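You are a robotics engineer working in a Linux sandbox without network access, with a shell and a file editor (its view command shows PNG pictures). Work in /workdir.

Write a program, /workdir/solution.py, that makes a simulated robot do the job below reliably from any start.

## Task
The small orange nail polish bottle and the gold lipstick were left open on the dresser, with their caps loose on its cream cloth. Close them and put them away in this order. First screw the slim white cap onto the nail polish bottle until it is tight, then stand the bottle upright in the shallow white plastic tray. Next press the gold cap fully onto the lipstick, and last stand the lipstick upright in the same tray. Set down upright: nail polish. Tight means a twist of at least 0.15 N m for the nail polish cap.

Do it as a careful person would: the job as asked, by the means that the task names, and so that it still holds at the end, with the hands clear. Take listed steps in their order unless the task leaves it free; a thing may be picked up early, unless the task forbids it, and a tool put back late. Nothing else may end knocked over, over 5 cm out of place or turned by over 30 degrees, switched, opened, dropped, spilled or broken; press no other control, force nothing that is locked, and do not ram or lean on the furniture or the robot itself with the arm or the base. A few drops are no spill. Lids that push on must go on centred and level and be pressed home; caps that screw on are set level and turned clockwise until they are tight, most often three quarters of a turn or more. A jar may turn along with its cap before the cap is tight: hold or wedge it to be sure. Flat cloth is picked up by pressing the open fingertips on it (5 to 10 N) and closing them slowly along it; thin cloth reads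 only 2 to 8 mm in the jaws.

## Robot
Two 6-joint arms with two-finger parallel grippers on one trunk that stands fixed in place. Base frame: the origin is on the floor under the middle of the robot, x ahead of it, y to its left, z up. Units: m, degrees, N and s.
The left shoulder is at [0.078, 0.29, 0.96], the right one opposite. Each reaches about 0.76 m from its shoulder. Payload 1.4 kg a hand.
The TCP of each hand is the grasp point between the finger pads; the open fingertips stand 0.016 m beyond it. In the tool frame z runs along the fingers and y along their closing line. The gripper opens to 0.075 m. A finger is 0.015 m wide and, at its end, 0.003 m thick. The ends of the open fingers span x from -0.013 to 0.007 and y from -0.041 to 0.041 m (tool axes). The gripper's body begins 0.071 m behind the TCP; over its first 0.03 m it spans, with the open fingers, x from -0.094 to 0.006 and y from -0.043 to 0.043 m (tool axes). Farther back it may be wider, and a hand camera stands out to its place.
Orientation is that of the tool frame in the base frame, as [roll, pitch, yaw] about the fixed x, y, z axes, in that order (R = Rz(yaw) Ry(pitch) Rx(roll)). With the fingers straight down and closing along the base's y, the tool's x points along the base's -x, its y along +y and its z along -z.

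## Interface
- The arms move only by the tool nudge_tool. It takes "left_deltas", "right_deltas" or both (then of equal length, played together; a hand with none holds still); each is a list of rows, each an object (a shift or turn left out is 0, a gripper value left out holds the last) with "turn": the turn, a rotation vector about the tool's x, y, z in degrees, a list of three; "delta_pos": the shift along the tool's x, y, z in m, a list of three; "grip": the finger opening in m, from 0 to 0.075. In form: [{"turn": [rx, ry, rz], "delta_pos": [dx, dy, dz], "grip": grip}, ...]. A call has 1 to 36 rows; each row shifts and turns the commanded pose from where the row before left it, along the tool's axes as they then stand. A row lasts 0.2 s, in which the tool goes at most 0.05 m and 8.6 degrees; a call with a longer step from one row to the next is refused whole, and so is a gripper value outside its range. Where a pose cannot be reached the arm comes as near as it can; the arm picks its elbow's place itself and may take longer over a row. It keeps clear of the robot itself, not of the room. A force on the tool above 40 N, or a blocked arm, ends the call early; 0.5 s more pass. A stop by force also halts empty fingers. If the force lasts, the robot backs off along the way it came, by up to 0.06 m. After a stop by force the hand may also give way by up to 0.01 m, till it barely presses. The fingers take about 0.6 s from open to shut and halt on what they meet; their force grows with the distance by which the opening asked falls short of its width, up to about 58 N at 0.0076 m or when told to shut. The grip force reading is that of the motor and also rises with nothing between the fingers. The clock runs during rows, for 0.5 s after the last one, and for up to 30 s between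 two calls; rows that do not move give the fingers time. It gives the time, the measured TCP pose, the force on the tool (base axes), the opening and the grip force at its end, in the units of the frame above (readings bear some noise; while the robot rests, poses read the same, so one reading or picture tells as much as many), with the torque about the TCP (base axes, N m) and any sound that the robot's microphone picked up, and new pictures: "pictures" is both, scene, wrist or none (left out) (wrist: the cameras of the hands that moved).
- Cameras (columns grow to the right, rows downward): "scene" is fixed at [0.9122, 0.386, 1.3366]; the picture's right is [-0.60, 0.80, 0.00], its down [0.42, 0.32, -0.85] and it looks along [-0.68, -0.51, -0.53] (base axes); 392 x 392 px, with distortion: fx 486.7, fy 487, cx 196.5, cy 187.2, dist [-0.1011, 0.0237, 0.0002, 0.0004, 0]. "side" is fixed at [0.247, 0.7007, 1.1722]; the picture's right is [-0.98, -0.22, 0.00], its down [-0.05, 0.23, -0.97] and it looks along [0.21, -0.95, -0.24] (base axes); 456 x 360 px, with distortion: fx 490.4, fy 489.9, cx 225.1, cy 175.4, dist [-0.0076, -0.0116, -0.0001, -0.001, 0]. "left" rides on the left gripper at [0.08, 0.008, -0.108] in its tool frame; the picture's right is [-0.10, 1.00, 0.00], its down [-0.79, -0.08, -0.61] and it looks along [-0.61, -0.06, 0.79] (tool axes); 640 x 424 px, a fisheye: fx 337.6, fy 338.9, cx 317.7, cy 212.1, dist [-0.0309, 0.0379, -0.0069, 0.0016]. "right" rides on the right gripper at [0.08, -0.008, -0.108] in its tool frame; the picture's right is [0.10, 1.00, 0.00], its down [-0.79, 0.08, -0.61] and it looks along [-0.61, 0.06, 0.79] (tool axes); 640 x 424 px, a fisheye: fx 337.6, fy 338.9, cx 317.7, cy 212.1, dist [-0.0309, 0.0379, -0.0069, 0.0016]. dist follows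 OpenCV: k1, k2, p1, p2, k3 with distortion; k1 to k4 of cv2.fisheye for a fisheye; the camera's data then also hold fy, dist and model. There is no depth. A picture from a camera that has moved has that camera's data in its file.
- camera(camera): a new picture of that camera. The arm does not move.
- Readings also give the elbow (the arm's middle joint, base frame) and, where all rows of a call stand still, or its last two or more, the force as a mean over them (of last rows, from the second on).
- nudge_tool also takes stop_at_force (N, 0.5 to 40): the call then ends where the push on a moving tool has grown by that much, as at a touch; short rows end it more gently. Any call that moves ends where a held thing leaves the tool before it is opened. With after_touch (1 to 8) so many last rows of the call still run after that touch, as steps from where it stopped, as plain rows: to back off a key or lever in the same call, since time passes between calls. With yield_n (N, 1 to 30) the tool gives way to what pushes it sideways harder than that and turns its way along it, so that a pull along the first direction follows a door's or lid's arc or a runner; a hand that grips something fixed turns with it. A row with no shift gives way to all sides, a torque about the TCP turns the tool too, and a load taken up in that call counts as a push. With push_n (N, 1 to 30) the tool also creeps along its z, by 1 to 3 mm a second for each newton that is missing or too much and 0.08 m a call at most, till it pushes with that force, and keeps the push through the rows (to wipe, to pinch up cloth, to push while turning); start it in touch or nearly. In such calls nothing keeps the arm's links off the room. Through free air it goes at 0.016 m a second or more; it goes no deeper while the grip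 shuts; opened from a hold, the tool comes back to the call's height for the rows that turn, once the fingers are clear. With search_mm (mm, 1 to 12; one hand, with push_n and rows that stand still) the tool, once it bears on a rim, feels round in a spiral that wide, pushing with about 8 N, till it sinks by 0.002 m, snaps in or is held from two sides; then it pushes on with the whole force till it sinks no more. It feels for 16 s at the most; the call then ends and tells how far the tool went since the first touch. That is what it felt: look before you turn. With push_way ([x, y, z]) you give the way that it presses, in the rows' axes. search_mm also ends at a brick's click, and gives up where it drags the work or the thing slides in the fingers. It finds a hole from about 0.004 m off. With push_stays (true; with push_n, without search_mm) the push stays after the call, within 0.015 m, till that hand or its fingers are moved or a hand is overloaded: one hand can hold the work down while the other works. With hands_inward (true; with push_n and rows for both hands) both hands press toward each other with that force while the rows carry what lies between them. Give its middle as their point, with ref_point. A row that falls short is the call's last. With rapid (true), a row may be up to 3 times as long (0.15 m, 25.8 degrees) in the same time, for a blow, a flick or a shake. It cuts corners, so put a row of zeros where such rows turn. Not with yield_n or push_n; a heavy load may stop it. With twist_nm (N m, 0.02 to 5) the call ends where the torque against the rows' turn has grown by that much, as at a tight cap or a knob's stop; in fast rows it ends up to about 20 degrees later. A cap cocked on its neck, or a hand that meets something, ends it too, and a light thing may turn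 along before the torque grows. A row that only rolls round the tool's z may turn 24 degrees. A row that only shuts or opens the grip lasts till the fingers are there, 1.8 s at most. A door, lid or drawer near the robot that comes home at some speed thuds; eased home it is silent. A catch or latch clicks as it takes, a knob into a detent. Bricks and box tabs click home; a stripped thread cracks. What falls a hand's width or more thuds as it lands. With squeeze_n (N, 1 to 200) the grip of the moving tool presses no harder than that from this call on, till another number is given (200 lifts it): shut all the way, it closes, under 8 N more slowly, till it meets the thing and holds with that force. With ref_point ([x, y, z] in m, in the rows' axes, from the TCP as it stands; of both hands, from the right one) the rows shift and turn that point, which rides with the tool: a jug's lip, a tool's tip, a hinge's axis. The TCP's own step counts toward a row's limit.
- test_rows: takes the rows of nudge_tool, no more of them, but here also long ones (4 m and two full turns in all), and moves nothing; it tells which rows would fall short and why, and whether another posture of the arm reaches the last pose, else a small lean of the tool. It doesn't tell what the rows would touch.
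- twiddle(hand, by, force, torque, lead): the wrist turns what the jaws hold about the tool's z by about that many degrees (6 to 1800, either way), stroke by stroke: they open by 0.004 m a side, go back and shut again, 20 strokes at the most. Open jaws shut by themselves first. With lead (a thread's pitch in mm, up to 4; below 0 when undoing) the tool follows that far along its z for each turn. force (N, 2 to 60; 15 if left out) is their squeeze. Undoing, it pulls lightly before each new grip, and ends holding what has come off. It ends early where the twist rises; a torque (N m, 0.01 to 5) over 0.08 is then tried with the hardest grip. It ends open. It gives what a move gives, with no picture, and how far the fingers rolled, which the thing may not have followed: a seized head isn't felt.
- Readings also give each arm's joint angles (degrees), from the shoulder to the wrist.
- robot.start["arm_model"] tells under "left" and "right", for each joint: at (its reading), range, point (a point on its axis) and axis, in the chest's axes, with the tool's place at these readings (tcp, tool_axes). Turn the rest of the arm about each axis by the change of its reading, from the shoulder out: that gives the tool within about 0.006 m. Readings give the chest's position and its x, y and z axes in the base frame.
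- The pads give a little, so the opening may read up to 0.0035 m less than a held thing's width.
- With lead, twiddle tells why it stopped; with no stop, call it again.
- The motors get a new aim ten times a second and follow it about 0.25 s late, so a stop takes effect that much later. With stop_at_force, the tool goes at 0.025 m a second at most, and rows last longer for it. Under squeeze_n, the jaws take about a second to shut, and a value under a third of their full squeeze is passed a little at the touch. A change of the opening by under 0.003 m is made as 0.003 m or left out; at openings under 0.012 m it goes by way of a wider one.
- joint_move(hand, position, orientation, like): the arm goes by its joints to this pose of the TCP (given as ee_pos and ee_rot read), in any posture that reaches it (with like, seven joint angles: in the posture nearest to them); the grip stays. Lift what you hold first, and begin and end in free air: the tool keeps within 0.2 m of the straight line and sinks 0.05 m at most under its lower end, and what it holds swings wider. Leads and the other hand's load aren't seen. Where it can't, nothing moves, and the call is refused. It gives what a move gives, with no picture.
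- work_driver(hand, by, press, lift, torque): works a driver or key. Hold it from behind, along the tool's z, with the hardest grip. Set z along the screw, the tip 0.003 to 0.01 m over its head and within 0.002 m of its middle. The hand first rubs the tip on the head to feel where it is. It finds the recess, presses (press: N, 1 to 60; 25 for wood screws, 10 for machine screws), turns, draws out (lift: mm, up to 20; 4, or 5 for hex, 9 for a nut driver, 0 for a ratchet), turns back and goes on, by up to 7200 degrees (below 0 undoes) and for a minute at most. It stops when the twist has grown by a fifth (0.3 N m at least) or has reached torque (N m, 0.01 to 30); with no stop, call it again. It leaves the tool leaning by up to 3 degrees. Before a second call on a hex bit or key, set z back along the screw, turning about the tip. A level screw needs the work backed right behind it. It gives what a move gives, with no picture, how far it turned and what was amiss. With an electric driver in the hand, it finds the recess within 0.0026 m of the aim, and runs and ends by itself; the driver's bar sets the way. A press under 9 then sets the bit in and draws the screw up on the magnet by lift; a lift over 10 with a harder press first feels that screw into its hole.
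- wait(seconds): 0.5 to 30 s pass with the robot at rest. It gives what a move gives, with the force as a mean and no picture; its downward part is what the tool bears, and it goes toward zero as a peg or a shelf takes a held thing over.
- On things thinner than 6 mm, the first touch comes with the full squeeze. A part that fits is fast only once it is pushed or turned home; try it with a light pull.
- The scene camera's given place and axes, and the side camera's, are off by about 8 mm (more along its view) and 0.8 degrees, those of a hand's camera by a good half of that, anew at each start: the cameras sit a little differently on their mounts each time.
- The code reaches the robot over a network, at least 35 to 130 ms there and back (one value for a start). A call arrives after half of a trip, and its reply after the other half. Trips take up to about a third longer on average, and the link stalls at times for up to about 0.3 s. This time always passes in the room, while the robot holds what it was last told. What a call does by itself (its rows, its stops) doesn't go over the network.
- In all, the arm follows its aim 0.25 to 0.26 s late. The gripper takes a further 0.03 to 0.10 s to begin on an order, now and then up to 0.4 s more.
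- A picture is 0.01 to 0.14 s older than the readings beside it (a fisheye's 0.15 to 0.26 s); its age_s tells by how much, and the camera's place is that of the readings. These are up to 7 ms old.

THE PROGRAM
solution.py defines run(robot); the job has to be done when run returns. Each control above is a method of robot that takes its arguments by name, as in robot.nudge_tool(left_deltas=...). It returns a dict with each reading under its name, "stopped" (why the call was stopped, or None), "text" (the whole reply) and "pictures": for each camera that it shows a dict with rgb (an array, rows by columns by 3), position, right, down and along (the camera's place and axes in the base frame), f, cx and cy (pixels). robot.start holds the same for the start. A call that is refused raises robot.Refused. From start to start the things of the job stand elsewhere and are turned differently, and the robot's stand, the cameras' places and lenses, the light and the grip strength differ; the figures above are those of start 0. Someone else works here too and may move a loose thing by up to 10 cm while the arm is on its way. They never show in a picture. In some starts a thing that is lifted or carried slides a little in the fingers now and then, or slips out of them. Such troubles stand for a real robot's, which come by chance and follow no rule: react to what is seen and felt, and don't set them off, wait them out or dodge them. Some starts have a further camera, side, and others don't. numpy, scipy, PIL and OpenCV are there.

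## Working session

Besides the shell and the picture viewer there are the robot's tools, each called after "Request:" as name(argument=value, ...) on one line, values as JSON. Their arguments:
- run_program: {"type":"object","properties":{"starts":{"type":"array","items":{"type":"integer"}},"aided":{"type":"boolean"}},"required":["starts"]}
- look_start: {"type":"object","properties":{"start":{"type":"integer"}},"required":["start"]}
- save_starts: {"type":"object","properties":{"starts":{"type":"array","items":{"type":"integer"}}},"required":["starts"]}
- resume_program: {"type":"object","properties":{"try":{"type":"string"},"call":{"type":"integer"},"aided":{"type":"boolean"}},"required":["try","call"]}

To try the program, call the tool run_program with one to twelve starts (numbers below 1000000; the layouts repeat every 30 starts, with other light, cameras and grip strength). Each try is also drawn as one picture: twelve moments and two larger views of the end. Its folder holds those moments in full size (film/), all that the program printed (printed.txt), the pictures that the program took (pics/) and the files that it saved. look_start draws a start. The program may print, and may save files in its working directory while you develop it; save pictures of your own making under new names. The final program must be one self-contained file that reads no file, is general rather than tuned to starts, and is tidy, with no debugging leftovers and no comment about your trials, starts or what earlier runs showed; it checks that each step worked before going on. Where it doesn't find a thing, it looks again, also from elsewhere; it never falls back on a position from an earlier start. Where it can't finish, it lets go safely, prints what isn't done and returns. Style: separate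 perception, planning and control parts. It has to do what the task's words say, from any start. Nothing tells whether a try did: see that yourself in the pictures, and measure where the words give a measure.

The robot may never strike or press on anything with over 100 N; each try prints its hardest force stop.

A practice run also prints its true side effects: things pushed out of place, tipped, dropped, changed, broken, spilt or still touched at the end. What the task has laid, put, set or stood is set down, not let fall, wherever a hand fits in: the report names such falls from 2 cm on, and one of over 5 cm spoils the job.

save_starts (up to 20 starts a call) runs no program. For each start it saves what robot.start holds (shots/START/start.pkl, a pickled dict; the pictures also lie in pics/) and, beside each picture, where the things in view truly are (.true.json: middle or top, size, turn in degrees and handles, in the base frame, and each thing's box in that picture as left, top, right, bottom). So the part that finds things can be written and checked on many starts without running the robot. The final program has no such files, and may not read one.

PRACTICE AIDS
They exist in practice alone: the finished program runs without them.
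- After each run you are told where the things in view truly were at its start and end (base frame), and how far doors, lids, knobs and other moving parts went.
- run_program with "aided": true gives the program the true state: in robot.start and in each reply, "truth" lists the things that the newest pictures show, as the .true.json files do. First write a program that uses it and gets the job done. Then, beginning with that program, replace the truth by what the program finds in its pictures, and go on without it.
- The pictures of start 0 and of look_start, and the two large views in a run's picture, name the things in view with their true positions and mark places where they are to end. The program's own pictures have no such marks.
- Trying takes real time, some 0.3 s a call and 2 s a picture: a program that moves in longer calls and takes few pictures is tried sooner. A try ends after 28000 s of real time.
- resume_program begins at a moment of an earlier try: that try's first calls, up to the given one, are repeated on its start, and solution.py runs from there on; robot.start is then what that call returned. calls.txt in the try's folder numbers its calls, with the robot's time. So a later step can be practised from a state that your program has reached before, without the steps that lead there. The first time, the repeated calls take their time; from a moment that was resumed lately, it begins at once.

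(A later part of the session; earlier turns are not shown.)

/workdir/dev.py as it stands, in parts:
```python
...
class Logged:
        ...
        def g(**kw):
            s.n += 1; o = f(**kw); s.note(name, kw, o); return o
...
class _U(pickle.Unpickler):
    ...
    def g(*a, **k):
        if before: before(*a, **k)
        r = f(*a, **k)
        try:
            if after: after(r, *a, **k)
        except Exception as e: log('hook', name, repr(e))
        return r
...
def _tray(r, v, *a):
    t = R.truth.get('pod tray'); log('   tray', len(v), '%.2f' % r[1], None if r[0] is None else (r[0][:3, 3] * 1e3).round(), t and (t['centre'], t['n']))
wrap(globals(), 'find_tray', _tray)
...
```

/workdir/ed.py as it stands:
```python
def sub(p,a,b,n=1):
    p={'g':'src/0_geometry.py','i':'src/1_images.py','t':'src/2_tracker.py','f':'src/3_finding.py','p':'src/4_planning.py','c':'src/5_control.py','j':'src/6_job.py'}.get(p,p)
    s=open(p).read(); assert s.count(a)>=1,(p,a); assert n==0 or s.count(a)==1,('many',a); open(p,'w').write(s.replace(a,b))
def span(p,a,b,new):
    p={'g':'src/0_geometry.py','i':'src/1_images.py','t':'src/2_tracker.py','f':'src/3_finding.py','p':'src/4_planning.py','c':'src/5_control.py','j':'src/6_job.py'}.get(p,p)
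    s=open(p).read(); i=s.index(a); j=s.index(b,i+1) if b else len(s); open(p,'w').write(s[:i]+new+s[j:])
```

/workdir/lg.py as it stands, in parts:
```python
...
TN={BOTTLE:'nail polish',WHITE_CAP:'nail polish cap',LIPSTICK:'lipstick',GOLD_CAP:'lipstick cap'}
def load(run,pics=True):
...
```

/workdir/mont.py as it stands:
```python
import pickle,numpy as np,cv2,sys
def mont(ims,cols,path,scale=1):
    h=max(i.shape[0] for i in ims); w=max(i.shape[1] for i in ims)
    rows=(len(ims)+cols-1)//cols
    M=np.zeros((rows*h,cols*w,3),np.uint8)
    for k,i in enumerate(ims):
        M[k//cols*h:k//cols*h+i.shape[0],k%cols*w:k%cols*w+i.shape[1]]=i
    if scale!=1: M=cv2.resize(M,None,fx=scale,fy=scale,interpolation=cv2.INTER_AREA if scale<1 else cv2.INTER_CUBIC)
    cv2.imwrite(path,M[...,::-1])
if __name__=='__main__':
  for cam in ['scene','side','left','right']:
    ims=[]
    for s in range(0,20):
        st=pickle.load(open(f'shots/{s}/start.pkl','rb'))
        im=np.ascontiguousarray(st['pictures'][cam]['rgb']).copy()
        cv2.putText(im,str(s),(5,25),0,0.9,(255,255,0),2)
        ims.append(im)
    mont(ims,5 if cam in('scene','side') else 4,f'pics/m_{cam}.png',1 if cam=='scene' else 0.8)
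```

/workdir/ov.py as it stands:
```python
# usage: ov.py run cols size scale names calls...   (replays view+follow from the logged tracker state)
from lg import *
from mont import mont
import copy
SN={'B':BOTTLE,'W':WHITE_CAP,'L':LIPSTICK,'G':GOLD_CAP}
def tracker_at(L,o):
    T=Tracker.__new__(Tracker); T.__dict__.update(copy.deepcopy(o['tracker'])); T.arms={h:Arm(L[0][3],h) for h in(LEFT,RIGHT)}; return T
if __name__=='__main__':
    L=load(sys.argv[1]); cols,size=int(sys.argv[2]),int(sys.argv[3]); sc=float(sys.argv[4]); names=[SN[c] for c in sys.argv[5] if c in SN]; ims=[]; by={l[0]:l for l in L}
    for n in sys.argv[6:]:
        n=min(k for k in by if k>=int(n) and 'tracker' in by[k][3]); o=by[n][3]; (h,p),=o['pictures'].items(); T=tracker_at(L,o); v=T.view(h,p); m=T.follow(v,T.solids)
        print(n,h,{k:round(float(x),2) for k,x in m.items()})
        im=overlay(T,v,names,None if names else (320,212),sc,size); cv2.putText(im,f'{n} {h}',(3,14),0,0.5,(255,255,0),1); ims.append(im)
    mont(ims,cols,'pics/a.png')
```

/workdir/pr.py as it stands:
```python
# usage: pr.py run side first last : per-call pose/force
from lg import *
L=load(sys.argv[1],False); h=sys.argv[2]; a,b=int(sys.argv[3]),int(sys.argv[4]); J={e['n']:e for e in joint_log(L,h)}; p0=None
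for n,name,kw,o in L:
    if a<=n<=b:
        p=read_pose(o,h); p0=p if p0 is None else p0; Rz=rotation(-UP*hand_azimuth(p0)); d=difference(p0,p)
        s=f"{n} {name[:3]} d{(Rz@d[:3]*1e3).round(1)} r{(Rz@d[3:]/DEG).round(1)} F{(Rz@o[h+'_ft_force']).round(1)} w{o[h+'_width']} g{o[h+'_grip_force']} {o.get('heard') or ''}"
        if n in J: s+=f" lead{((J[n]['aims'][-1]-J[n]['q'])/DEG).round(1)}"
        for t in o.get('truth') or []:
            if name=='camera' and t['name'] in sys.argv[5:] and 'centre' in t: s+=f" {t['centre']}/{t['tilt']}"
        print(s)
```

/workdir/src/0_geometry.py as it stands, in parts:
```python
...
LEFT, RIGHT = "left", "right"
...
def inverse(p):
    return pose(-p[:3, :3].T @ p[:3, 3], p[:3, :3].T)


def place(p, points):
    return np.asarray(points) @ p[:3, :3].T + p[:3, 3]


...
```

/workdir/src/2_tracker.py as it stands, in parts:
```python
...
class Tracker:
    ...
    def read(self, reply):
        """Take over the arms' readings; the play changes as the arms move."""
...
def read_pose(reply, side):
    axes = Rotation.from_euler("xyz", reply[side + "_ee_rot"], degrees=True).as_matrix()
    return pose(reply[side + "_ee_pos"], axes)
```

```bash
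cd /workdir && python3 - <<'EOF'
from ed import *
sub('pr.py',"    if a<=n<=b:\n","    if a<=n<=b and name=='camera': print(n,kw['camera'],[(t['centre'],t['tilt']) for t in o.get('truth') or [] if t['name'] in sys.argv[5:] and 'centre' in t])\n    elif a<=n<=b:\n")
span('pr.py',"        for t in o.get('truth') or []:\n            if name=='camera'","        print(s)","")
EOF
python3 pr.py 025_start7 left 170 180 lipstick 'lipstick cap'; python3 pr.py 025_start22 left 166 174 lipstick 'lipstick cap'; python3 pr.py 025_start1 left 166 175 lipstick 'lipstick cap';  python3 pr.py 025_start2 left 178 186 lipstick 'lipstick cap'
```

```text
170 right [([0.533, 0.0, 0.835], 1), ([0.533, 0.0, 0.852], 1)]
171 nud d[0. 0. 0.] r[0. 0. 0.] F[-3.9 -0.1  4.2] w0.0185 g53.2  lead[-0.1  1.1  1.1  2.4 -0.1  0.1]
172 nud d[-0.5  0.8 -1.1] r[ 0.   0.1 -0. ] F[-0.1  0.1  6.8] w0.0185 g53.7  lead[-0.1  2.3  1.8  5.1 -0.2  0.2]
173 nud d[-0.6  0.3 -1.4] r[ 0.   0.1 -0. ] F[-1.1  0.4  7.4] w0.0185 g52.9  lead[-0.1  3.6  2.7  7.7 -0.3  0.2]
174 nud d[-0.5  0.3 -1.4] r[ 0.   0.1 -0. ] F[-1.7  0.6  7.2] w0.0185 g52.9  lead[-0.1  4.8  3.6 10.2 -0.3  0.2]
175 nud d[-0.5  0.3 -1.4] r[ 0.   0.1 -0. ] F[-1.1 -0.1  7.6] w0.0185 g53.1  lead[-0.1  6.1  4.4 12.7 -0.5  0.2]
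176 nud d[-0.5  0.3 -1.4] r[ 0.   0.1 -0. ] F[-0.9 -0.2  7. ] w0.0185 g52.9  lead[-0.1  7.4  5.3 15.3 -0.5  0.3]
177 nud d[-0.5  0.3 -1.4] r[ 0.   0.1 -0. ] F[-0.8 -0.6  6.7] w0.0185 g52.6  lead[-0.1  8.7  6.2 17.8 -0.6  0.3]
178 nud d[-0.5  0.3 -1.4] r[ 0.   0.1 -0. ] F[-0.5  0.   7.3] w0.0185 g53.4  lead[-0.1  8.8  6.3 18.1 -0.6  0.3]
179 nud d[ 35.2   1.7 115.4] r[ -0.  -21.3   0.2] F[ 3.  -0.7 -0.4] w0.0185 g53.3  lead[-0.   9.1 -3.2 15.3 -0.2  0.2]
180 left [([0.533, 0.001, 0.835], 0), ([0.566, -0.02, 0.966], 20)]
166 right [([0.539, 0.031, 0.835], 0), ([0.539, 0.031, 0.852], 0)]
167 nud d[0. 0. 0.] r[0. 0. 0.] F[5.9 0.2 3.2] w0.0183 g50.8  lead[ 0.   1.7 -0.6  4.3  0.2  0.1]
168 nud d[-0.4 -0.1 -1.2] r[ 0.   0.1 -0.1] F[ 3.8 -0.4  5.9] w0.0183 g51.3  lead[0.  2.9 0.2 7.1 0.3 0.2]
169 nud d[-0.7 -0.3 -1.7] r[ 0.   0.2 -0.1] F[ 3.3 -0.7  6.8] w0.0183 g50.8  lead[-0.   4.1  1.1  9.6  0.2  0.2]
170 nud d[-0.8 -0.1 -1.7] r[ 0.   0.2 -0.1] F[ 2.2 -0.7  6.7] w0.0183 g51.4  lead[ 0.   5.3  2.  12.1  0.3  0.2]
171 nud d[-0.8 -0.1 -1.7] r[ 0.   0.2 -0.1] F[ 2.  -1.1  7.4] w0.0183 g50.7  lead[ 0.   6.6  2.8 14.8  0.2  0.2]
172 nud d[-0.8 -0.1 -1.7] r[ 0.   0.2 -0.1] F[3.1 0.4 6.2] w0.0183 g51.1  lead[ 0.   7.8  3.7 17.4  0.2  0.2]
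173 nud d[-0.8 -0.1 -1.7] r[ 0.   0.2 -0.1] F[ 1.9 -0.2  6.2] w0.0183 g50.5  lead[ 0.   9.   4.5 19.8  0.2  0.2]
174 nud d[ 32.    0.9 106.2] r[  0.3 -19.3   0.2] F[ 3.8 -0.4 -1.3] w0.0183 g50.9  lead[-0.   9.  -3.9 15.  -0.1  0.1]
166 right [([0.569, -0.102, 0.835], 0), ([0.569, -0.103, 0.852], 0)]
167 nud d[0. 0. 0.] r[0. 0. 0.] F[ 3.3 -0.1  3.5] w0.0187 g51.1  lead[0.  1.1 1.5 2.5 0.2 0. ]
168 nud d[-0.5 -0.5 -1.5] r[-0.1  0.1  0. ] F[-2.7 -0.4  4.9] w0.0187 g51.0  lead[-0.   2.5  2.2  5.4  0.3 -0.1]
169 nud d[-2.4 -0.6 -3.4] r[-0.   0.4 -0. ] F[-5.4 -0.6  7. ] w0.0187 g50.7  lead[-0.   4.2  2.5  8.2  0.3 -0. ]
170 nud d[-3.1  0.1 -5.4] r[-0.1  0.9  0. ] F[-0.8  0.3 12.3] w0.0187 g51.3  lead[ 0.   5.4  3.9 10.2  0.5 -0. ]
171 nud d[-3.7 -0.8 -6.9] r[ 0.   0.9 -0. ] F[ 2.7  0.4 15.8] w0.0187 g50.9  lead[-0.1  7.   4.3 13.3  0.4 -0.1]
172 nud d[ -5.2  -1.2 -10.1] r[ 0.   1.4 -0. ] F[-1.3 -0.2 17.5] w0.0187 g51.1  lead[-0.1  8.3  5.1 15.8  0.5 -0.1]
173 nud d[ -5.7  -0.8 -12.1] r[ 0.   1.7 -0. ] F[-2.2  0.5 20.6] w0.0187 g51.1  lead[-0.1  9.2  6.  17.6  0.5 -0. ]
174 nud d[-1.2  0.5  1.6] r[ 0.3 -0.2  0.1] F[-3.   0.2  0.8] w0.0187 g51.3  lead[-0.   0.3 -0.5  0.4 -0.2  0.1]
175 left [([0.569, -0.102, 0.835], 0), ([0.568, -0.102, 0.852], 0)]
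178 right [([0.575, 0.016, 0.835], 1), ([0.576, 0.016, 0.852], 1)]
179 nud d[0. 0. 0.] r[0. 0. 0.] F[-1.3 -0.6  2.5] w0.0185 g50.6  lead[ 0.4  1.6  0.2  3.4  0.4 -0.1]
180 nud d[-0.6  0.3 -1.6] r[-0.3  0.2 -0.2] F[ 0.6 -1.5  5.6] w0.0185 g50.1  lead[ 0.6  2.8  1.1  6.   0.9 -0.1]
181 nud d[-1.5  0.1 -3.2] r[-0.4  0.5 -0.2] F[ 0.2 -0.7  9.3] w0.0185 g49.8  lead[ 0.6  4.   1.9  8.7  1.  -0.3]
182 nud d[-2.9 -0.1 -5.5] r[-0.4  0.8 -0.3] F[-0.1 -0.  12.8] w0.0185 g50.5  lead[ 0.6  5.3  2.6 11.3  1.1 -0.3]
183 nud d[-3.5 -0.6 -7.1] r[-0.4  1.2 -0.2] F[-1.4 -0.4 14.6] w0.0185 g50.0  lead[ 0.5  6.5  3.7 13.7  1.  -0.4]
184 nud d[ -5.5  -0.7 -10.3] r[-0.5  1.8 -0.3] F[-0.7 -0.2 17.9] w0.0185 g50.7  lead[ 0.5  7.7  4.5 16.   1.2 -0.4]
185 nud d[ -6.   -1.3 -12.5] r[-0.5  2.  -0.3] F[ 0.5 -0.4 19.4] w0.0185 g50.6 snap lead[ 0.5  8.4  5.1 17.9  1.2 -0.5]
186 nud d[0.3 1.5 0.3] r[-0.3 -0.1  0. ] F[-0.8  0.  -0.5] w0.0185 g49.6  lead[ 0.7  0.2 -0.8  1.   0.7 -0.1]
```

```bash
cd /workdir && python3 - <<'EOF'
from lg import *
import re
L=load('025_start7',False)
for n in (171,172,173): print(L[n][3]['text'].replace('\n',' | ')[:200], [k for k in L[n][3] if not k.startswith(('left','right'))])
print(L[173][3]['text'][-400:])
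seen={}
for r in sorted(glob.glob('runs/025_*')):
    for n,name,kw,o in load(r[5:],False)[1:]:
        for l in o['text'].split('\n'):
            if not re.match(r'(left|right|t:|chest)',l): seen.setdefault(re.sub(r'[-\d.]+','#',l)[:200],[]).append((r[14:],n))
for k,v in seen.items(): print(len(v),k,v[:12])
EOF
grep 'plan r look' runs/025_start{1,2,7,22}/trace.txt | cut -c1-170 | awk 'NR%4==0 || 1' | grep p48
```

```text
t: 279.6 | left_ee_pos: [0.5351, -0.004, 0.8629] | left_ee_rot: [176.7, 47.4, 145.0] | left_ft_force: [-3.3, 2.0, 4.2] | left_torque: [-0.07, -0.07, -0.01] | left_width: 0.0185 | left_grip_force: 53.2 ['stopped', 'text', 't', 'chest position', 'chest axes', 'truth', 'pictures']
t: 281.0 | left_ee_pos: [0.5351, -0.0031, 0.8618] | left_ee_rot: [176.7, 47.3, 145.0] | left_ft_force: [0.0, 0.1, 6.8] | left_torque: [0.0, 0.05, 0.0] | left_width: 0.0185 | left_grip_force: 53.7 | le ['stopped', 'text', 't', 'chest position', 'chest axes', 'truth', 'pictures']
t: 282.1 | left_ee_pos: [0.5348, -0.0034, 0.8615] | left_ee_rot: [176.7, 47.3, 145.0] | left_ft_force: [-0.7, 0.9, 7.4] | left_torque: [0.0, 0.01, -0.02] | left_width: 0.0185 | left_grip_force: 52.9 | ['stopped', 'text', 't', 'chest position', 'chest axes', 'truth', 'pictures']
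[179.8, 46.3, -158.7]
right_ft_force: [3.6, 1.2, -0.3]
right_torque: [-0.04, 0.03, 0.09]
right_width: 0.075
right_grip_force: 0.0
right_joint angles: [40.2, 13.3, 0.0, 121.6, 0.4, 103.4, 13.3]
right_elbow: [0.122, -0.2481, 1.2169]
left joints allow a turn about the tool's z of: [0.0, -120.0]
chest position: [0.0, -0.0002, 0.96]
chest axes: [[1.0, 0.0, 0.0002], [0.0, 1.0, 0.0], [-0.0002, 0.0, 1.0]]
438 taken [('0', 2), ('0', 4), ('0', 6), ('0', 8), ('0', 10), ('0', 13), ('0', 16), ('0', 18), ('0', 21), ('0', 24), ('0', 26), ('0', 27)]
4 heard: snap [('11', 202), ('13', 185), ('2', 185), ('3', 247)]
runs/025_start1/trace.txt:[25]    plan r look on (382 -93 880 az37 p48) crowd 0.00 [ 5.5  7.9 14.7  1.9  8.5  2.3  5.2  1.1]
runs/025_start1/trace.txt:[144]    plan r look on (392 -138 887 az13 p48) crowd 0.00 [2.5 9.  1.8 2.2 9.3 1.3 4.8 1.9]
runs/025_start2/trace.txt:[25]    plan r look on (445 32 880 az54 p48) crowd 0.00 [ 5.5  4.4 13.3  2.1  8.5  2.6  9.5  1.2]
runs/025_start2/trace.txt:[158]    plan r look on (455 -26 888 az23 p48) crowd 0.01 [2.6 6.3 1.9 2.2 9.3 1.6 7.9 0.9]
runs/025_start7/trace.txt:[24]    plan r look on (431 3 880 az50 p48) crowd 0.00 [ 5.5  3.2 11.9  1.8  8.5  1.4  8.4  1.2]
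runs/025_start7/trace.txt:[152]    plan r look on (410 -44 887 az18 p48) crowd 0.01 [2.9 6.3 2.2 2.2 9.2 1.6 5.7 0.9]
runs/025_start22/trace.txt:[24]    plan r look on (412 28 883 az52 p48) crowd 0.00 [ 4.1 12.4  5.5  1.8  8.5  1.9  7.8  1.2]
runs/025_start22/trace.txt:[144]    plan r look on (411 -18 888 az21 p48) crowd 0.01 [6.3 3.1 2.3 2.2 9.2 1.5 5.9 0.9]
```

```bash
cd /workdir && cat > att.py <<'EOF'
import sys,re,glob
num=lambda s:[float(x) for x in s.split()]
for r in sorted(glob.glob(f'runs/{sys.argv[1]}*'),key=lambda r:int(r.split('start')[1])):
    T=open(r+'/trace.txt').read().split('\n'); out={'W':[],'G':[]}; last=0
    for i,l in enumerate(T):
        m=re.match(r'\[(\d+)\] rehearsed (\w) \[(.*?)\] \[(.*?)\]',l)
        if '  gap' in l and not m: last=int(l[1:l.index(']')])
        if m and num(m[3])[2]<60:
            try: lo=next(x for x in T[i:] if 'lowered' in x); g=next(x for x in T[i:] if '  gap' in x)
            except StopIteration: continue
            lo=num(lo.split('[')[2][:-1]); g=num(g.split('[')[2][:-1]); a=num(m[4]); ok=g[2]<num(m[3])[2]-4.5
            out[m[2]].append('%s%d(%.1f,%.1f)'%('+' if ok else '-',int(m[1])-last+1,a[0],a[1])+('>(%.1f,%.1f)'%tuple(g[:2]) if ok else ''))
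    print(r[9:],'W',*out['W'],'| G',*out['G'])
EOF
python3 att.py 025; for s in 1 2 3 7 11 13 22; do echo -n "$s: "; grep -E 'twist|r grip' runs/025_start$s/trace.txt | sed -n '/twist/,$p' | awk '/twist/{gsub(/[\[\]]/," "); printf "%s%.0f/%.0f ", ($3==5?"*":""),$4*100,$5*100} /grip/{printf "|"}'; echo; done
```

```text
start0 W -2(0.0,0.3) -7(-0.6,-1.0) -7(-1.7,0.5) -3(0.7,-0.3) -1(-0.9,-0.4) +3(1.4,0.3)>(2.8,0.9) | G
start1 W +4(-0.2,0.3)>(0.1,0.4) | G +2(-0.2,-0.4)>(-0.5,-0.4)
start2 W +4(0.2,0.1)>(0.7,-0.0) | G +2(-0.1,-0.4)>(-0.6,-0.1)
start3 W +1(-0.2,0.3)>(0.6,0.4) | G -4(-0.1,-0.4) -4(0.1,0.1) -7(-1.2,0.2) -4(0.7,0.1) -7(1.8,-0.8) -7(0.3,0.5) +7(-1.0,0.6)>(-0.2,0.3)
start7 W +3(0.3,0.1)>(0.9,-0.5) | G +1(0.0,-0.3)>(0.4,-0.3)
start11 W -2(0.3,0.4) -2(-0.1,-0.5) +5(-0.3,-0.4)>(0.5,-0.7) | G +2(0.5,-0.1)>(0.1,-0.1)
start13 W +2(-0.2,-0.1)>(0.2,0.5) | G -2(-0.3,-0.2) -2(-0.2,-0.4) +6(-0.8,-0.3)>(-0.8,-0.0)
start22 W -2(-0.4,-0.2) +2(-0.5,0.1)>(-0.1,0.1) | G +2(-0.2,0.3)>(0.2,0.4)
1: 9/-2 6/1 6/-1 3/2 7/7 2/6 ||4/3 4/3 3/6 5/1 4/1 5/-2 ||4/-3 5/1 6/6 4/-3 12/12 29/19 *25/18 ||49/41 *42/36 ||||
2: 4/7 3/-1 12/7 7/3 5/2 6/5 ||9/-1 7/4 3/8 7/-2 8/2 10/-2 ||7/0 3/0 6/2 6/9 13/2 24/11 *21/12 ||8/8 32/18 *30/16 31/24 *33/24 ||||
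3: 7/-5 7/-6 11/2 8/2 3/-3 10/-4 ||5/5 10/-2 7/5 6/7 9/-1 7/8 ||2/-7 6/-6 10/-5 7/-4 13/7 23/19 *24/15 ||33/21 *32/18 ||||
7: 5/-5 2/-5 2/2 2/1 11/-4 7/-3 ||7/2 11/4 6/6 6/-2 10/7 6/9 ||6/3 6/4 9/-4 7/0 18/7 24/19 *22/17 ||25/13 *22/12 31/19 *29/23 ||||
11: 1/-5 4/4 1/7 6/-2 3/5 4/3 ||10/2 0/0 3/4 5/6 7/1 5/6 ||9/0 6/1 6/2 4/5 19/6 14/18 *13/12 ||22/20 *21/19 28/15 *25/16 38/28 *36/25 ||||
13: 7/9 5/8 4/4 7/-0 5/7 2/7 ||0/6 6/2 8/-0 5/3 7/-8 2/2 ||4/2 5/4 2/2 6/-0 12/6 31/21 *30/25 ||||
22: 2/6 -1/-5 3/3 11/-20 5/-4 6/-3 ||8/-31 0/-1 4/-8 2/-6 2/-4 11/-22 ||9/-8 3/-10 1/-7 6/1 22/-20 32/-9 ||43/29 *37/22 ||||
```

```bash
cd /workdir && python3 - <<'EOF'
from lg import *
for s in (13,3):
    L=load(f'025_start{s}',False); last=None
    for n,name,kw,o in L:
        for t in o.get('truth') or []:
            if t['name']=='pod tray' and 'centre' in t and (last is None or np.linalg.norm(np.subtract(t['centre'],last))>0.0015): print(s,n,t['centre'],t['yaw']); last=t['centre']
EOF
grep -E 'tray|== ' runs/025_start13/trace.txt | cut -c1-170; grep -h ' tray [0-9]' runs/025_start{1,2,3,7,11,22}/trace.txt | cut -c1-100
```

```text
13 0 [0.398, -0.118, 0.819] 45.0
13 189 [0.347, -0.15, 0.819] 49.0
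3 0 [0.378, -0.152, 0.819] 39.0
3 55 [0.372, -0.149, 0.819] 42.0
3 118 [0.371, -0.147, 0.82] 42.0
3 120 [0.372, -0.148, 0.819] 42.0
[0] == survey cpu 1
[8]    tray 4 0.75 [ 398. -118.  797.] ([0.398, -0.118, 0.819], 8)
[10] == cap_bottle cpu 5
[41] == screw cpu 9
[99] == stow_bottle cpu 14
[112]    route 2 [10.3 14.8  2.1  8.8  5.8  5.  -0.1] ['L', 'G', 'tray', 'dres']
[114]    tray 1 0.69 [ 413. -117.  797.] ([0.398, -0.118, 0.819], 114)
[114]    route 2 [ 8.6 14.1  0.7  3.3  1.   9.7 -0. ] ['L', 'G', 'tray', 'dres']
[121] == cap_lipstick cpu 17
[139]    route 3 [ 8.6  0.8  8.4  4.2  2.2 -1.2 13.8  1.6] ['B', 'L', 'W', 'tray', 'dres']
[180] == press cpu 23
[186] == stow_lipstick cpu 24
[188]    tray 1 0.69 [ 410. -114.  796.] ([0.399, -0.118, 0.819], 188)
[188]    route 2 [ 3.2  3.2 -0.1  0.4 -1.2  8.9  2.1] ['B', 'W', 'tray', 'dres']
[195]    route 1 [ 7.3  9.6  9.4  6.4  6.5 18.7  2.5  8.3  0.2] ['B', 'L', 'G', 'W', 'tray', 'dres']
[196]    route 1 [ 4.   2.8  2.5  3.5  3.5 12.3  4.2  7.5  0.2] ['B', 'L', 'G', 'W', 'tray', 'dres']
[8]    tray 4 0.80 [ 377. -135.  794.] ([0.383, -0.135, 0.819], 8)
[125]    tray 1 0.72 [ 382. -137.  798.] ([0.383, -0.135, 0.819], 125)
[8]    tray 4 0.70 [438. -30. 793.] ([0.444, -0.028, 0.819], 8)
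[136]    tray 1 0.72 [444. -26. 798.] ([0.444, -0.028, 0.819], 136)
[188]    tray 1 0.72 [444. -22. 798.] ([0.444, -0.027, 0.819], 188)
[8]    tray 4 0.79 [ 371. -159.  790.] ([0.378, -0.152, 0.819], 8)
[127]    tray 1 0.66 [ 361. -156.  800.] ([0.372, -0.148, 0.819], 127)
[250]    tray 1 0.64 [ 360. -150.  800.] ([0.372, -0.148, 0.819], 250)
[8]    tray 4 0.67 [382. -52. 797.] ([0.388, -0.049, 0.819], 8)
[129]    tray 1 0.65 [388. -54. 798.] ([0.388, -0.049, 0.819], 129)
[8]    tray 4 0.68 [393. -35. 802.] ([0.393, -0.037, 0.819], 8)
[152]    tray 1 0.65 [398. -39. 797.] ([0.393, -0.037, 0.819], 152)
[205]    tray 1 0.69 [399. -36. 797.] ([0.393, -0.037, 0.819], 205)
[8]    tray 4 0.62 [386. -29. 802.] ([0.39, -0.028, 0.819], 8)
[121]    tray 1 0.77 [383. -34. 799.] ([0.39, -0.028, 0.819], 121)
```

```bash
cd /workdir && sed -n '/== screw/,/twist/p' runs/025_start3/trace.txt | sed 's/; L(.*; W/; W/' | cut -c1-150 | head -24; python3 ov.py 025_start3 3 240 1.7 B 50 52 55 > /dev/null;  grep -h 'route' runs/025_start{1,2,3,7,11,22}/trace.txt | cut -c1-120 | awk '/ -[0-9]| 0\.[0-2]/'
```

```text
[40] == screw cpu 9
[40]    plan l hold the bottle (457 -50 814 az-74 p85) crowd 0.01 [ 5.2  8.8  1.3  0.9  3.7 10.6]
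[40]    plan r look on (351 -109 904 az26 p45) crowd 0.00 [ 6.2  9.4 16.   6.   3.4 11.3  3.4  4.5  2.1]
[41] r go t57.0 (352 -109 906 az26 p45) err [ 0.5 -0.5  2. ] F[0.5, -0.5, -2.1] w0.0749
[42] l grip t57.9 (443 -41 904 az-41 p42)  F[4.3, -3.7, -0.5] w0.0471
[43] l go t62.0 (440 -4 833 az-75 p85) err [-3.2 -2.  -0.2] F[-0.4, 0.5, 4.6] w0.0471
[44]    see r B(0.85) 459 -56 821/0 d-9,-2,-3/0; W(0.63) 459 -56 855/0 d-9,-2,-3/0
[46] l settle t65.0 (449 -20 818 az-74 p85) err [0.8 0.7 2. ] F[-0.9, 1.6, -1.4] w0.0471
[47]    see r B(0.76) 459 -56 821/0 d-9,-2,-3/0; W(0.62) 459 -56 855/0 d-9,-2,-3/0
[48] l settle t67.7 (456 -50 814 az-74 p85) err [-0.4 -0.2  0.3] F[-3.9, 2.3, 4.6] w0.0471
[49]    see r B(-); W(0.51) 459 -56 855/0 d-9,-2,-3/0
[50] l grip t69.0 (456 -50 814 az-74 p85)  F[-2.9, 2.2, 2.7] w0.0293
[51]    see r B(-); W(0.56) 460 -57 857/0 d-11,-3,-1/1
[52]    plan l offer the cap (341 -122 866 az-76 p85) crowd 0.00 [10.3 15.5  1.   5.1  4.4  6.3]
[53] r grip t72.5 (351 -110 908 az26 p45)  F[1.5, 0.4, -1.2] w0.0304
[54] r go t75.5 (283 -135 1006 az14 p20) err [-0.2  1.9  0.5] F[-2.0, -2.1, -2.6] w0.0304
[55] l go t79.0 (342 -120 863 az-76 p85) err [ 0.6  1.4 -2.3] F[2.2, -1.4, -3.5] w0.027
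[56] l settle t80.1 (339 -122 866 az-76 p85) err [-1.5  0.1 -0. ] F[1.2, -0.4, -4.0] w0.027
[57]    see r B(0.45) 338 -123 874/0 d-12,-4,18/5; W(0.03) 339 -123 908/0 d-9,-2,17/5
[58] r settle t83.2 (340 -124 949 az14 p0) err [ 0.8 -1.   0.5] F[-4.5, -1.5, -0.4] w0.0304
[59]    see r B(0.26) 338 -123 873/0 d-12,-4,17/5; W(0.28) 339 -123 908/0 d-9,-2,17/5
[60]    see r B(0.29) 338 -123 873/1 d-12,-4,17/5; W(0.51) 327 -128 907/1 d-21,-7,16/5
[63] r settle t88.6 (327 -130 916 az14 p1) err [ 0.1 -1.4  0.9] F[-3.1, -1.3, -1.7] w0.0304
[64] r grip t89.5 (326 -128 916 az14 p1)  F[-2.3, -1.9, 0.6] w0.0114
[123]    route 2 [10.6 15.4  2.1  9.   5.9  4.1  0.1] ['L', 'G', 'tray', 'dres']
[125]    route 2 [ 8.  14.3  0.8  3.4  1.1  9.3  0.1] ['L', 'G', 'tray', 'dres']
[146]    route 3 [ 8.8  0.8  8.5  4.2  2.2 -1.  12.8  1.6] ['B', 'L', 'W', 'tray', 'dres']
[160]    route 3 [ 7.2  0.8  6.7  2.7  2.  -0.1 12.3  0.4] ['B', 'L', 'W', 'tray', 'dres']
[153]    route 3 [ 8.5  0.8  8.8  3.8  2.8 -0.8 12.2  1.5] ['B', 'L', 'W', 'tray', 'dres']
[250]    route 2 [ 2.8  3.4  1.1  1.5 -0.5  6.6  1.6] ['B', 'W', 'tray', 'dres']
[154]    route 3 [ 7.9  0.8  7.4  3.1  2.  -0.2 10.8  0.4] ['B', 'L', 'W', 'tray', 'dres']
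[176]    route 3 [ 7.9  0.8  7.8  3.7  1.5 -0.9 12.4  1.7] ['B', 'L', 'W', 'tray', 'dres']
[205]    route 3 [ 2.7  2.8  0.5  0.5 -0.9  6.   1.4] ['B', 'W', 'tray', 'dres']
[146]    route 3 [ 0.8  8.2  7.7  3.4  1.7 -0.1 10.5  0.4] ['L', 'B', 'W', 'tray', 'dres']
```

View /workdir/pics/a.png

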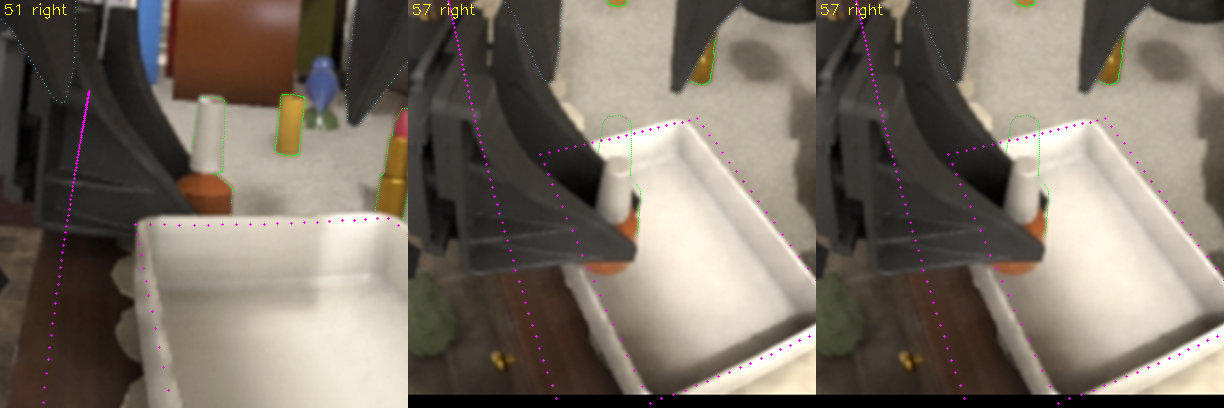

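```bash
cd /workdir && cat > sl.py <<'EOF'
# in-hand slides and unexplained moves, from the logged truth
from lg import *
for r in sorted(glob.glob(f'runs/{sys.argv[1]}*'),key=lambda r:int(r.split('start')[1].split('_')[0])):
    L=load(r[5:],False); prev={}; st=L[0][3]; out=[]
    for n,name,kw,o in L:
        if 'left_ee_rot' in o: st=o
        for t in o.get('truth') or []:
            if t['name'] in (*TN.values(),'pod tray') and 'centre' in t:
                c=np.array(t['centre']); cur=dict(c=c,n=n,tilt=t['tilt'],t=st['t'],l={h:place(inverse(read_pose(st,h)),c) for h in(LEFT,RIGHT)},w={h:st[h+'_width'] for h in(LEFT,RIGHT)},g={h:st[h+'_grip_force'] for h in(LEFT,RIGHT)})
                p=prev.get(t['name'])
                if p:
                    held=[h for h in(LEFT,RIGHT) if np.linalg.norm(p['l'][h])<0.055 and p['g'][h]>10 and t['name']!='pod tray']
                    if held:
                        h=held[0]; d=read_pose(st,h)[:3,:3]@(cur['l'][h]-p['l'][h])
                        if abs(d[2])>0.004 or np.linalg.norm(d)>0.007: out.append(f"{n} t{p['t']}-{cur['t']} {t['name']} slid {h[0]} {(d*1e3).round()} tilt {p['tilt']}>{cur['tilt']} w{p['w'][h]}>{cur['w'][h]}")
                    elif np.linalg.norm(c-p['c'])>0.006: out.append(f"{p['n']}-{n} t{cur['t']} {t['name']} moved {((c-p['c'])*1e3).round()} tilt {cur['tilt']}")
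                prev[t['name']]=cur
    if out: print(r[5:]); print('   '+'\n   '.join(out[:8]))
EOF
python3 sl.py 025; python3 sl.py 023; python3 pr.py 025_start3 left 50 57 'nail polish'
```

```text
025_start0
   78 t149.7-152.2 nail polish slid l [-0.  2.  8.] tilt 0>0 w0.0137>0.0137
   81 t152.2-153.8 nail polish cap slid l [ 21. -34. -44.] tilt 1>94 w0.0137>0.0358
025_start1
   164 t261.9-267.0 lipstick slid l [-1.  1. 16.] tilt 0>0 w0.0187>0.0187
   174 t277.9-281.3 lipstick slid l [ -5.   3. -13.] tilt 0>0 w0.0187>0.0187
   174 t277.9-281.3 lipstick cap slid l [ -5.   2. -13.] tilt 0>0 w0.0187>0.0187
025_start2
   37 t64.1-66.3 nail polish slid l [-1.  0.  5.] tilt 0>2 w0.0134>0.0134
   176 t283.7-289.1 lipstick slid l [-1.  0. 16.] tilt 0>1 w0.0185>0.0185
   186 t299.9-303.4 lipstick slid l [ -7.   2. -12.] tilt 0>1 w0.0185>0.0185
   186 t299.9-303.4 lipstick cap slid l [ -7.   0. -13.] tilt 1>1 w0.0185>0.0185
025_start3
   55 t75.5-79.0 nail polish slid l [ -1.   8. -19.] tilt 1>5 w0.0293>0.027
   55 t75.5-79.0 nail polish cap slid l [ -4.   5. -18.] tilt 1>5 w0.0293>0.027
   54-55 t79.0 pod tray moved [-6.  3.  0.] tilt 0
   122 t173.6-174.6 nail polish slid l [ 4. -5. -5.] tilt 8>7 w0.0266>0.0486
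   122 t173.6-174.6 nail polish cap slid l [ 3. -4. -5.] tilt 9>7 w0.0266>0.0486
   237 t370.5-373.1 lipstick slid l [-1.  1. -7.] tilt 1>0 w0.0186>0.0186
   241 t375.2-381.0 lipstick slid l [ 0.  1. 19.] tilt 0>0 w0.0186>0.0186
   247 t385.7-387.1 lipstick slid l [ 2. -1.  5.] tilt 0>1 w0.0186>0.0186
025_start7
   35 t62.9-65.2 nail polish slid l [1. 1. 6.] tilt 0>1 w0.0132>0.0132
   165 t268.6-272.0 lipstick slid l [-1. -0.  9.] tilt 0>0 w0.0185>0.0185
   168 t272.0-277.4 lipstick slid l [ 0. -0. 16.] tilt 0>1 w0.0185>0.0185
   179 t286.9-290.6 lipstick slid l [ -40.   25. -116.] tilt 0>0 w0.0185>0.0185
025_start11
   50 t85.3-87.6 nail polish slid l [-0.  0.  7.] tilt 0>1 w0.0125>0.0125
   159 t250.1-251.1 nail polish slid r [1. 1. 8.] tilt 1>0 w0.0142>0.0362
   159 t250.1-251.1 nail polish cap slid r [1. 1. 8.] tilt 1>0 w0.0142>0.0362
   191 t302.2-304.3 lipstick slid l [ 0. -0.  7.] tilt 0>0 w0.0184>0.0184
   194 t304.3-309.6 lipstick slid l [ 0.  1. 17.] tilt 0>1 w0.0184>0.0184
   203 t318.4-321.6 lipstick slid l [-6.  3. -8.] tilt 0>1 w0.0184>0.0184
   203 t318.4-321.6 lipstick cap slid l [-5.  3. -9.] tilt 1>1 w0.0184>0.0184
025_start13
   35 t55.5-57.7 nail polish slid l [-1.  0.  6.] tilt 0>1 w0.0134>0.0134
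   160 t259.7-263.0 lipstick slid l [ 2.  0. -6.] tilt 7>0 w0.0185>0.0185
   163 t263.0-266.3 lipstick slid l [ 0. -1.  5.] tilt 0>0 w0.0185>0.0185
   170 t271.6-274.9 lipstick slid l [ -3.   2. -12.] tilt 2>0 w0.0185>0.0185
   175 t285.4-287.8 lipstick slid l [ 0. -0. 10.] tilt 0>0 w0.0185>0.0185
   178 t287.8-292.6 lipstick slid l [-0.  0. 14.] tilt 0>0 w0.0185>0.0185
   186 t300.7-303.5 lipstick slid l [-2.  4. -6.] tilt 1>2 w0.0185>0.0185
   186 t300.7-303.5 lipstick cap slid l [-3.  4. -7.] tilt 2>2 w0.0185>0.0185
025_start22
   41 t69.4-71.7 nail polish slid l [-1.  0.  6.] tilt 0>0 w0.0124>0.0124
   164 t271.1-276.6 lipstick slid l [ 0.  1. 17.] tilt 0>0 w0.0183>0.0183
   174 t284.5-288.0 lipstick slid l [ -39.   21. -109.] tilt 0>0 w0.0183>0.0183
   174 t284.5-288.0 lipstick cap slid l [-1.  0. -4.] tilt 1>20 w0.0183>0.0183
023_start0
   59 t118.8-121.5 nail polish slid l [-1.  1.  7.] tilt 0>3 w0.0151>0.0151
   80 t152.6-159.4 nail polish slid l [ 4.  1. -5.] tilt 0>1 w0.0281>0.0281
   80 t152.6-159.4 nail polish cap slid l [ 4.  1. -5.] tilt 0>1 w0.0281>0.0281
   116 t219.3-220.4 nail polish slid r [-0. -0.  5.] tilt 1>0 w0.0148>0.0368
   116 t219.3-220.4 nail polish cap slid r [-1. -0.  5.] tilt 1>0 w0.0148>0.0368
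   119-120 t227.0 nail polish moved [-16.  14.   0.] tilt 0
   119-120 t227.0 nail polish cap moved [-16.  14.   0.] tilt 0
   119-120 t227.0 pod tray moved [-14.  11.   0.] tilt 0
023_start1
   37 t72.2-74.5 nail polish slid l [-1.  1.  6.] tilt 0>2 w0.0138>0.0138
50 nud d[0. 0. 0.] r[0. 0. 0.] F[-2.9 -2.2  2.7] w0.0293 g50.1  lead[ 0.2  0.8 -0.5  0.1  0.3  0.5]
51 right [([0.47, -0.054, 0.824], 1)]
52 nud d[-1.5 -0.9 11.4] r[-0.7  0.7  0.1] F[ 1.   2.1 -2.3] w0.0293 g50.5  lead[ 0.1 -1.   0.1 -0.5 -0.1  0.1]
53 nud d[-1.5 -0.7 11.4] r[-0.7  0.7  0.1] F[ 1.7  2.6 -3.8] w0.0293 g49.7 
54 nud d[-1.6 -0.4 11.4] r[-0.7  0.7  0.2] F[ 1.5  1.7 -3.8] w0.0293 g49.0 
55 nud d[  37.1 -131.7   50. ] r[-0.8 -0.4 -1.5] F[ 1.9  1.7 -3.5] w0.027 g50.0  lead[ 0.4 -1.   0.1 -0.9  0.1  0.3]
56 nud d[  37.8 -134.1   52.3] r[-0.7 -0.7 -2.1] F[ 0.7  1.  -4. ] w0.027 g49.8  lead[ 0.4 -0.8 -0.6 -1.1  0.   0.3]
57 right [([0.35, -0.119, 0.856], 5)]
```

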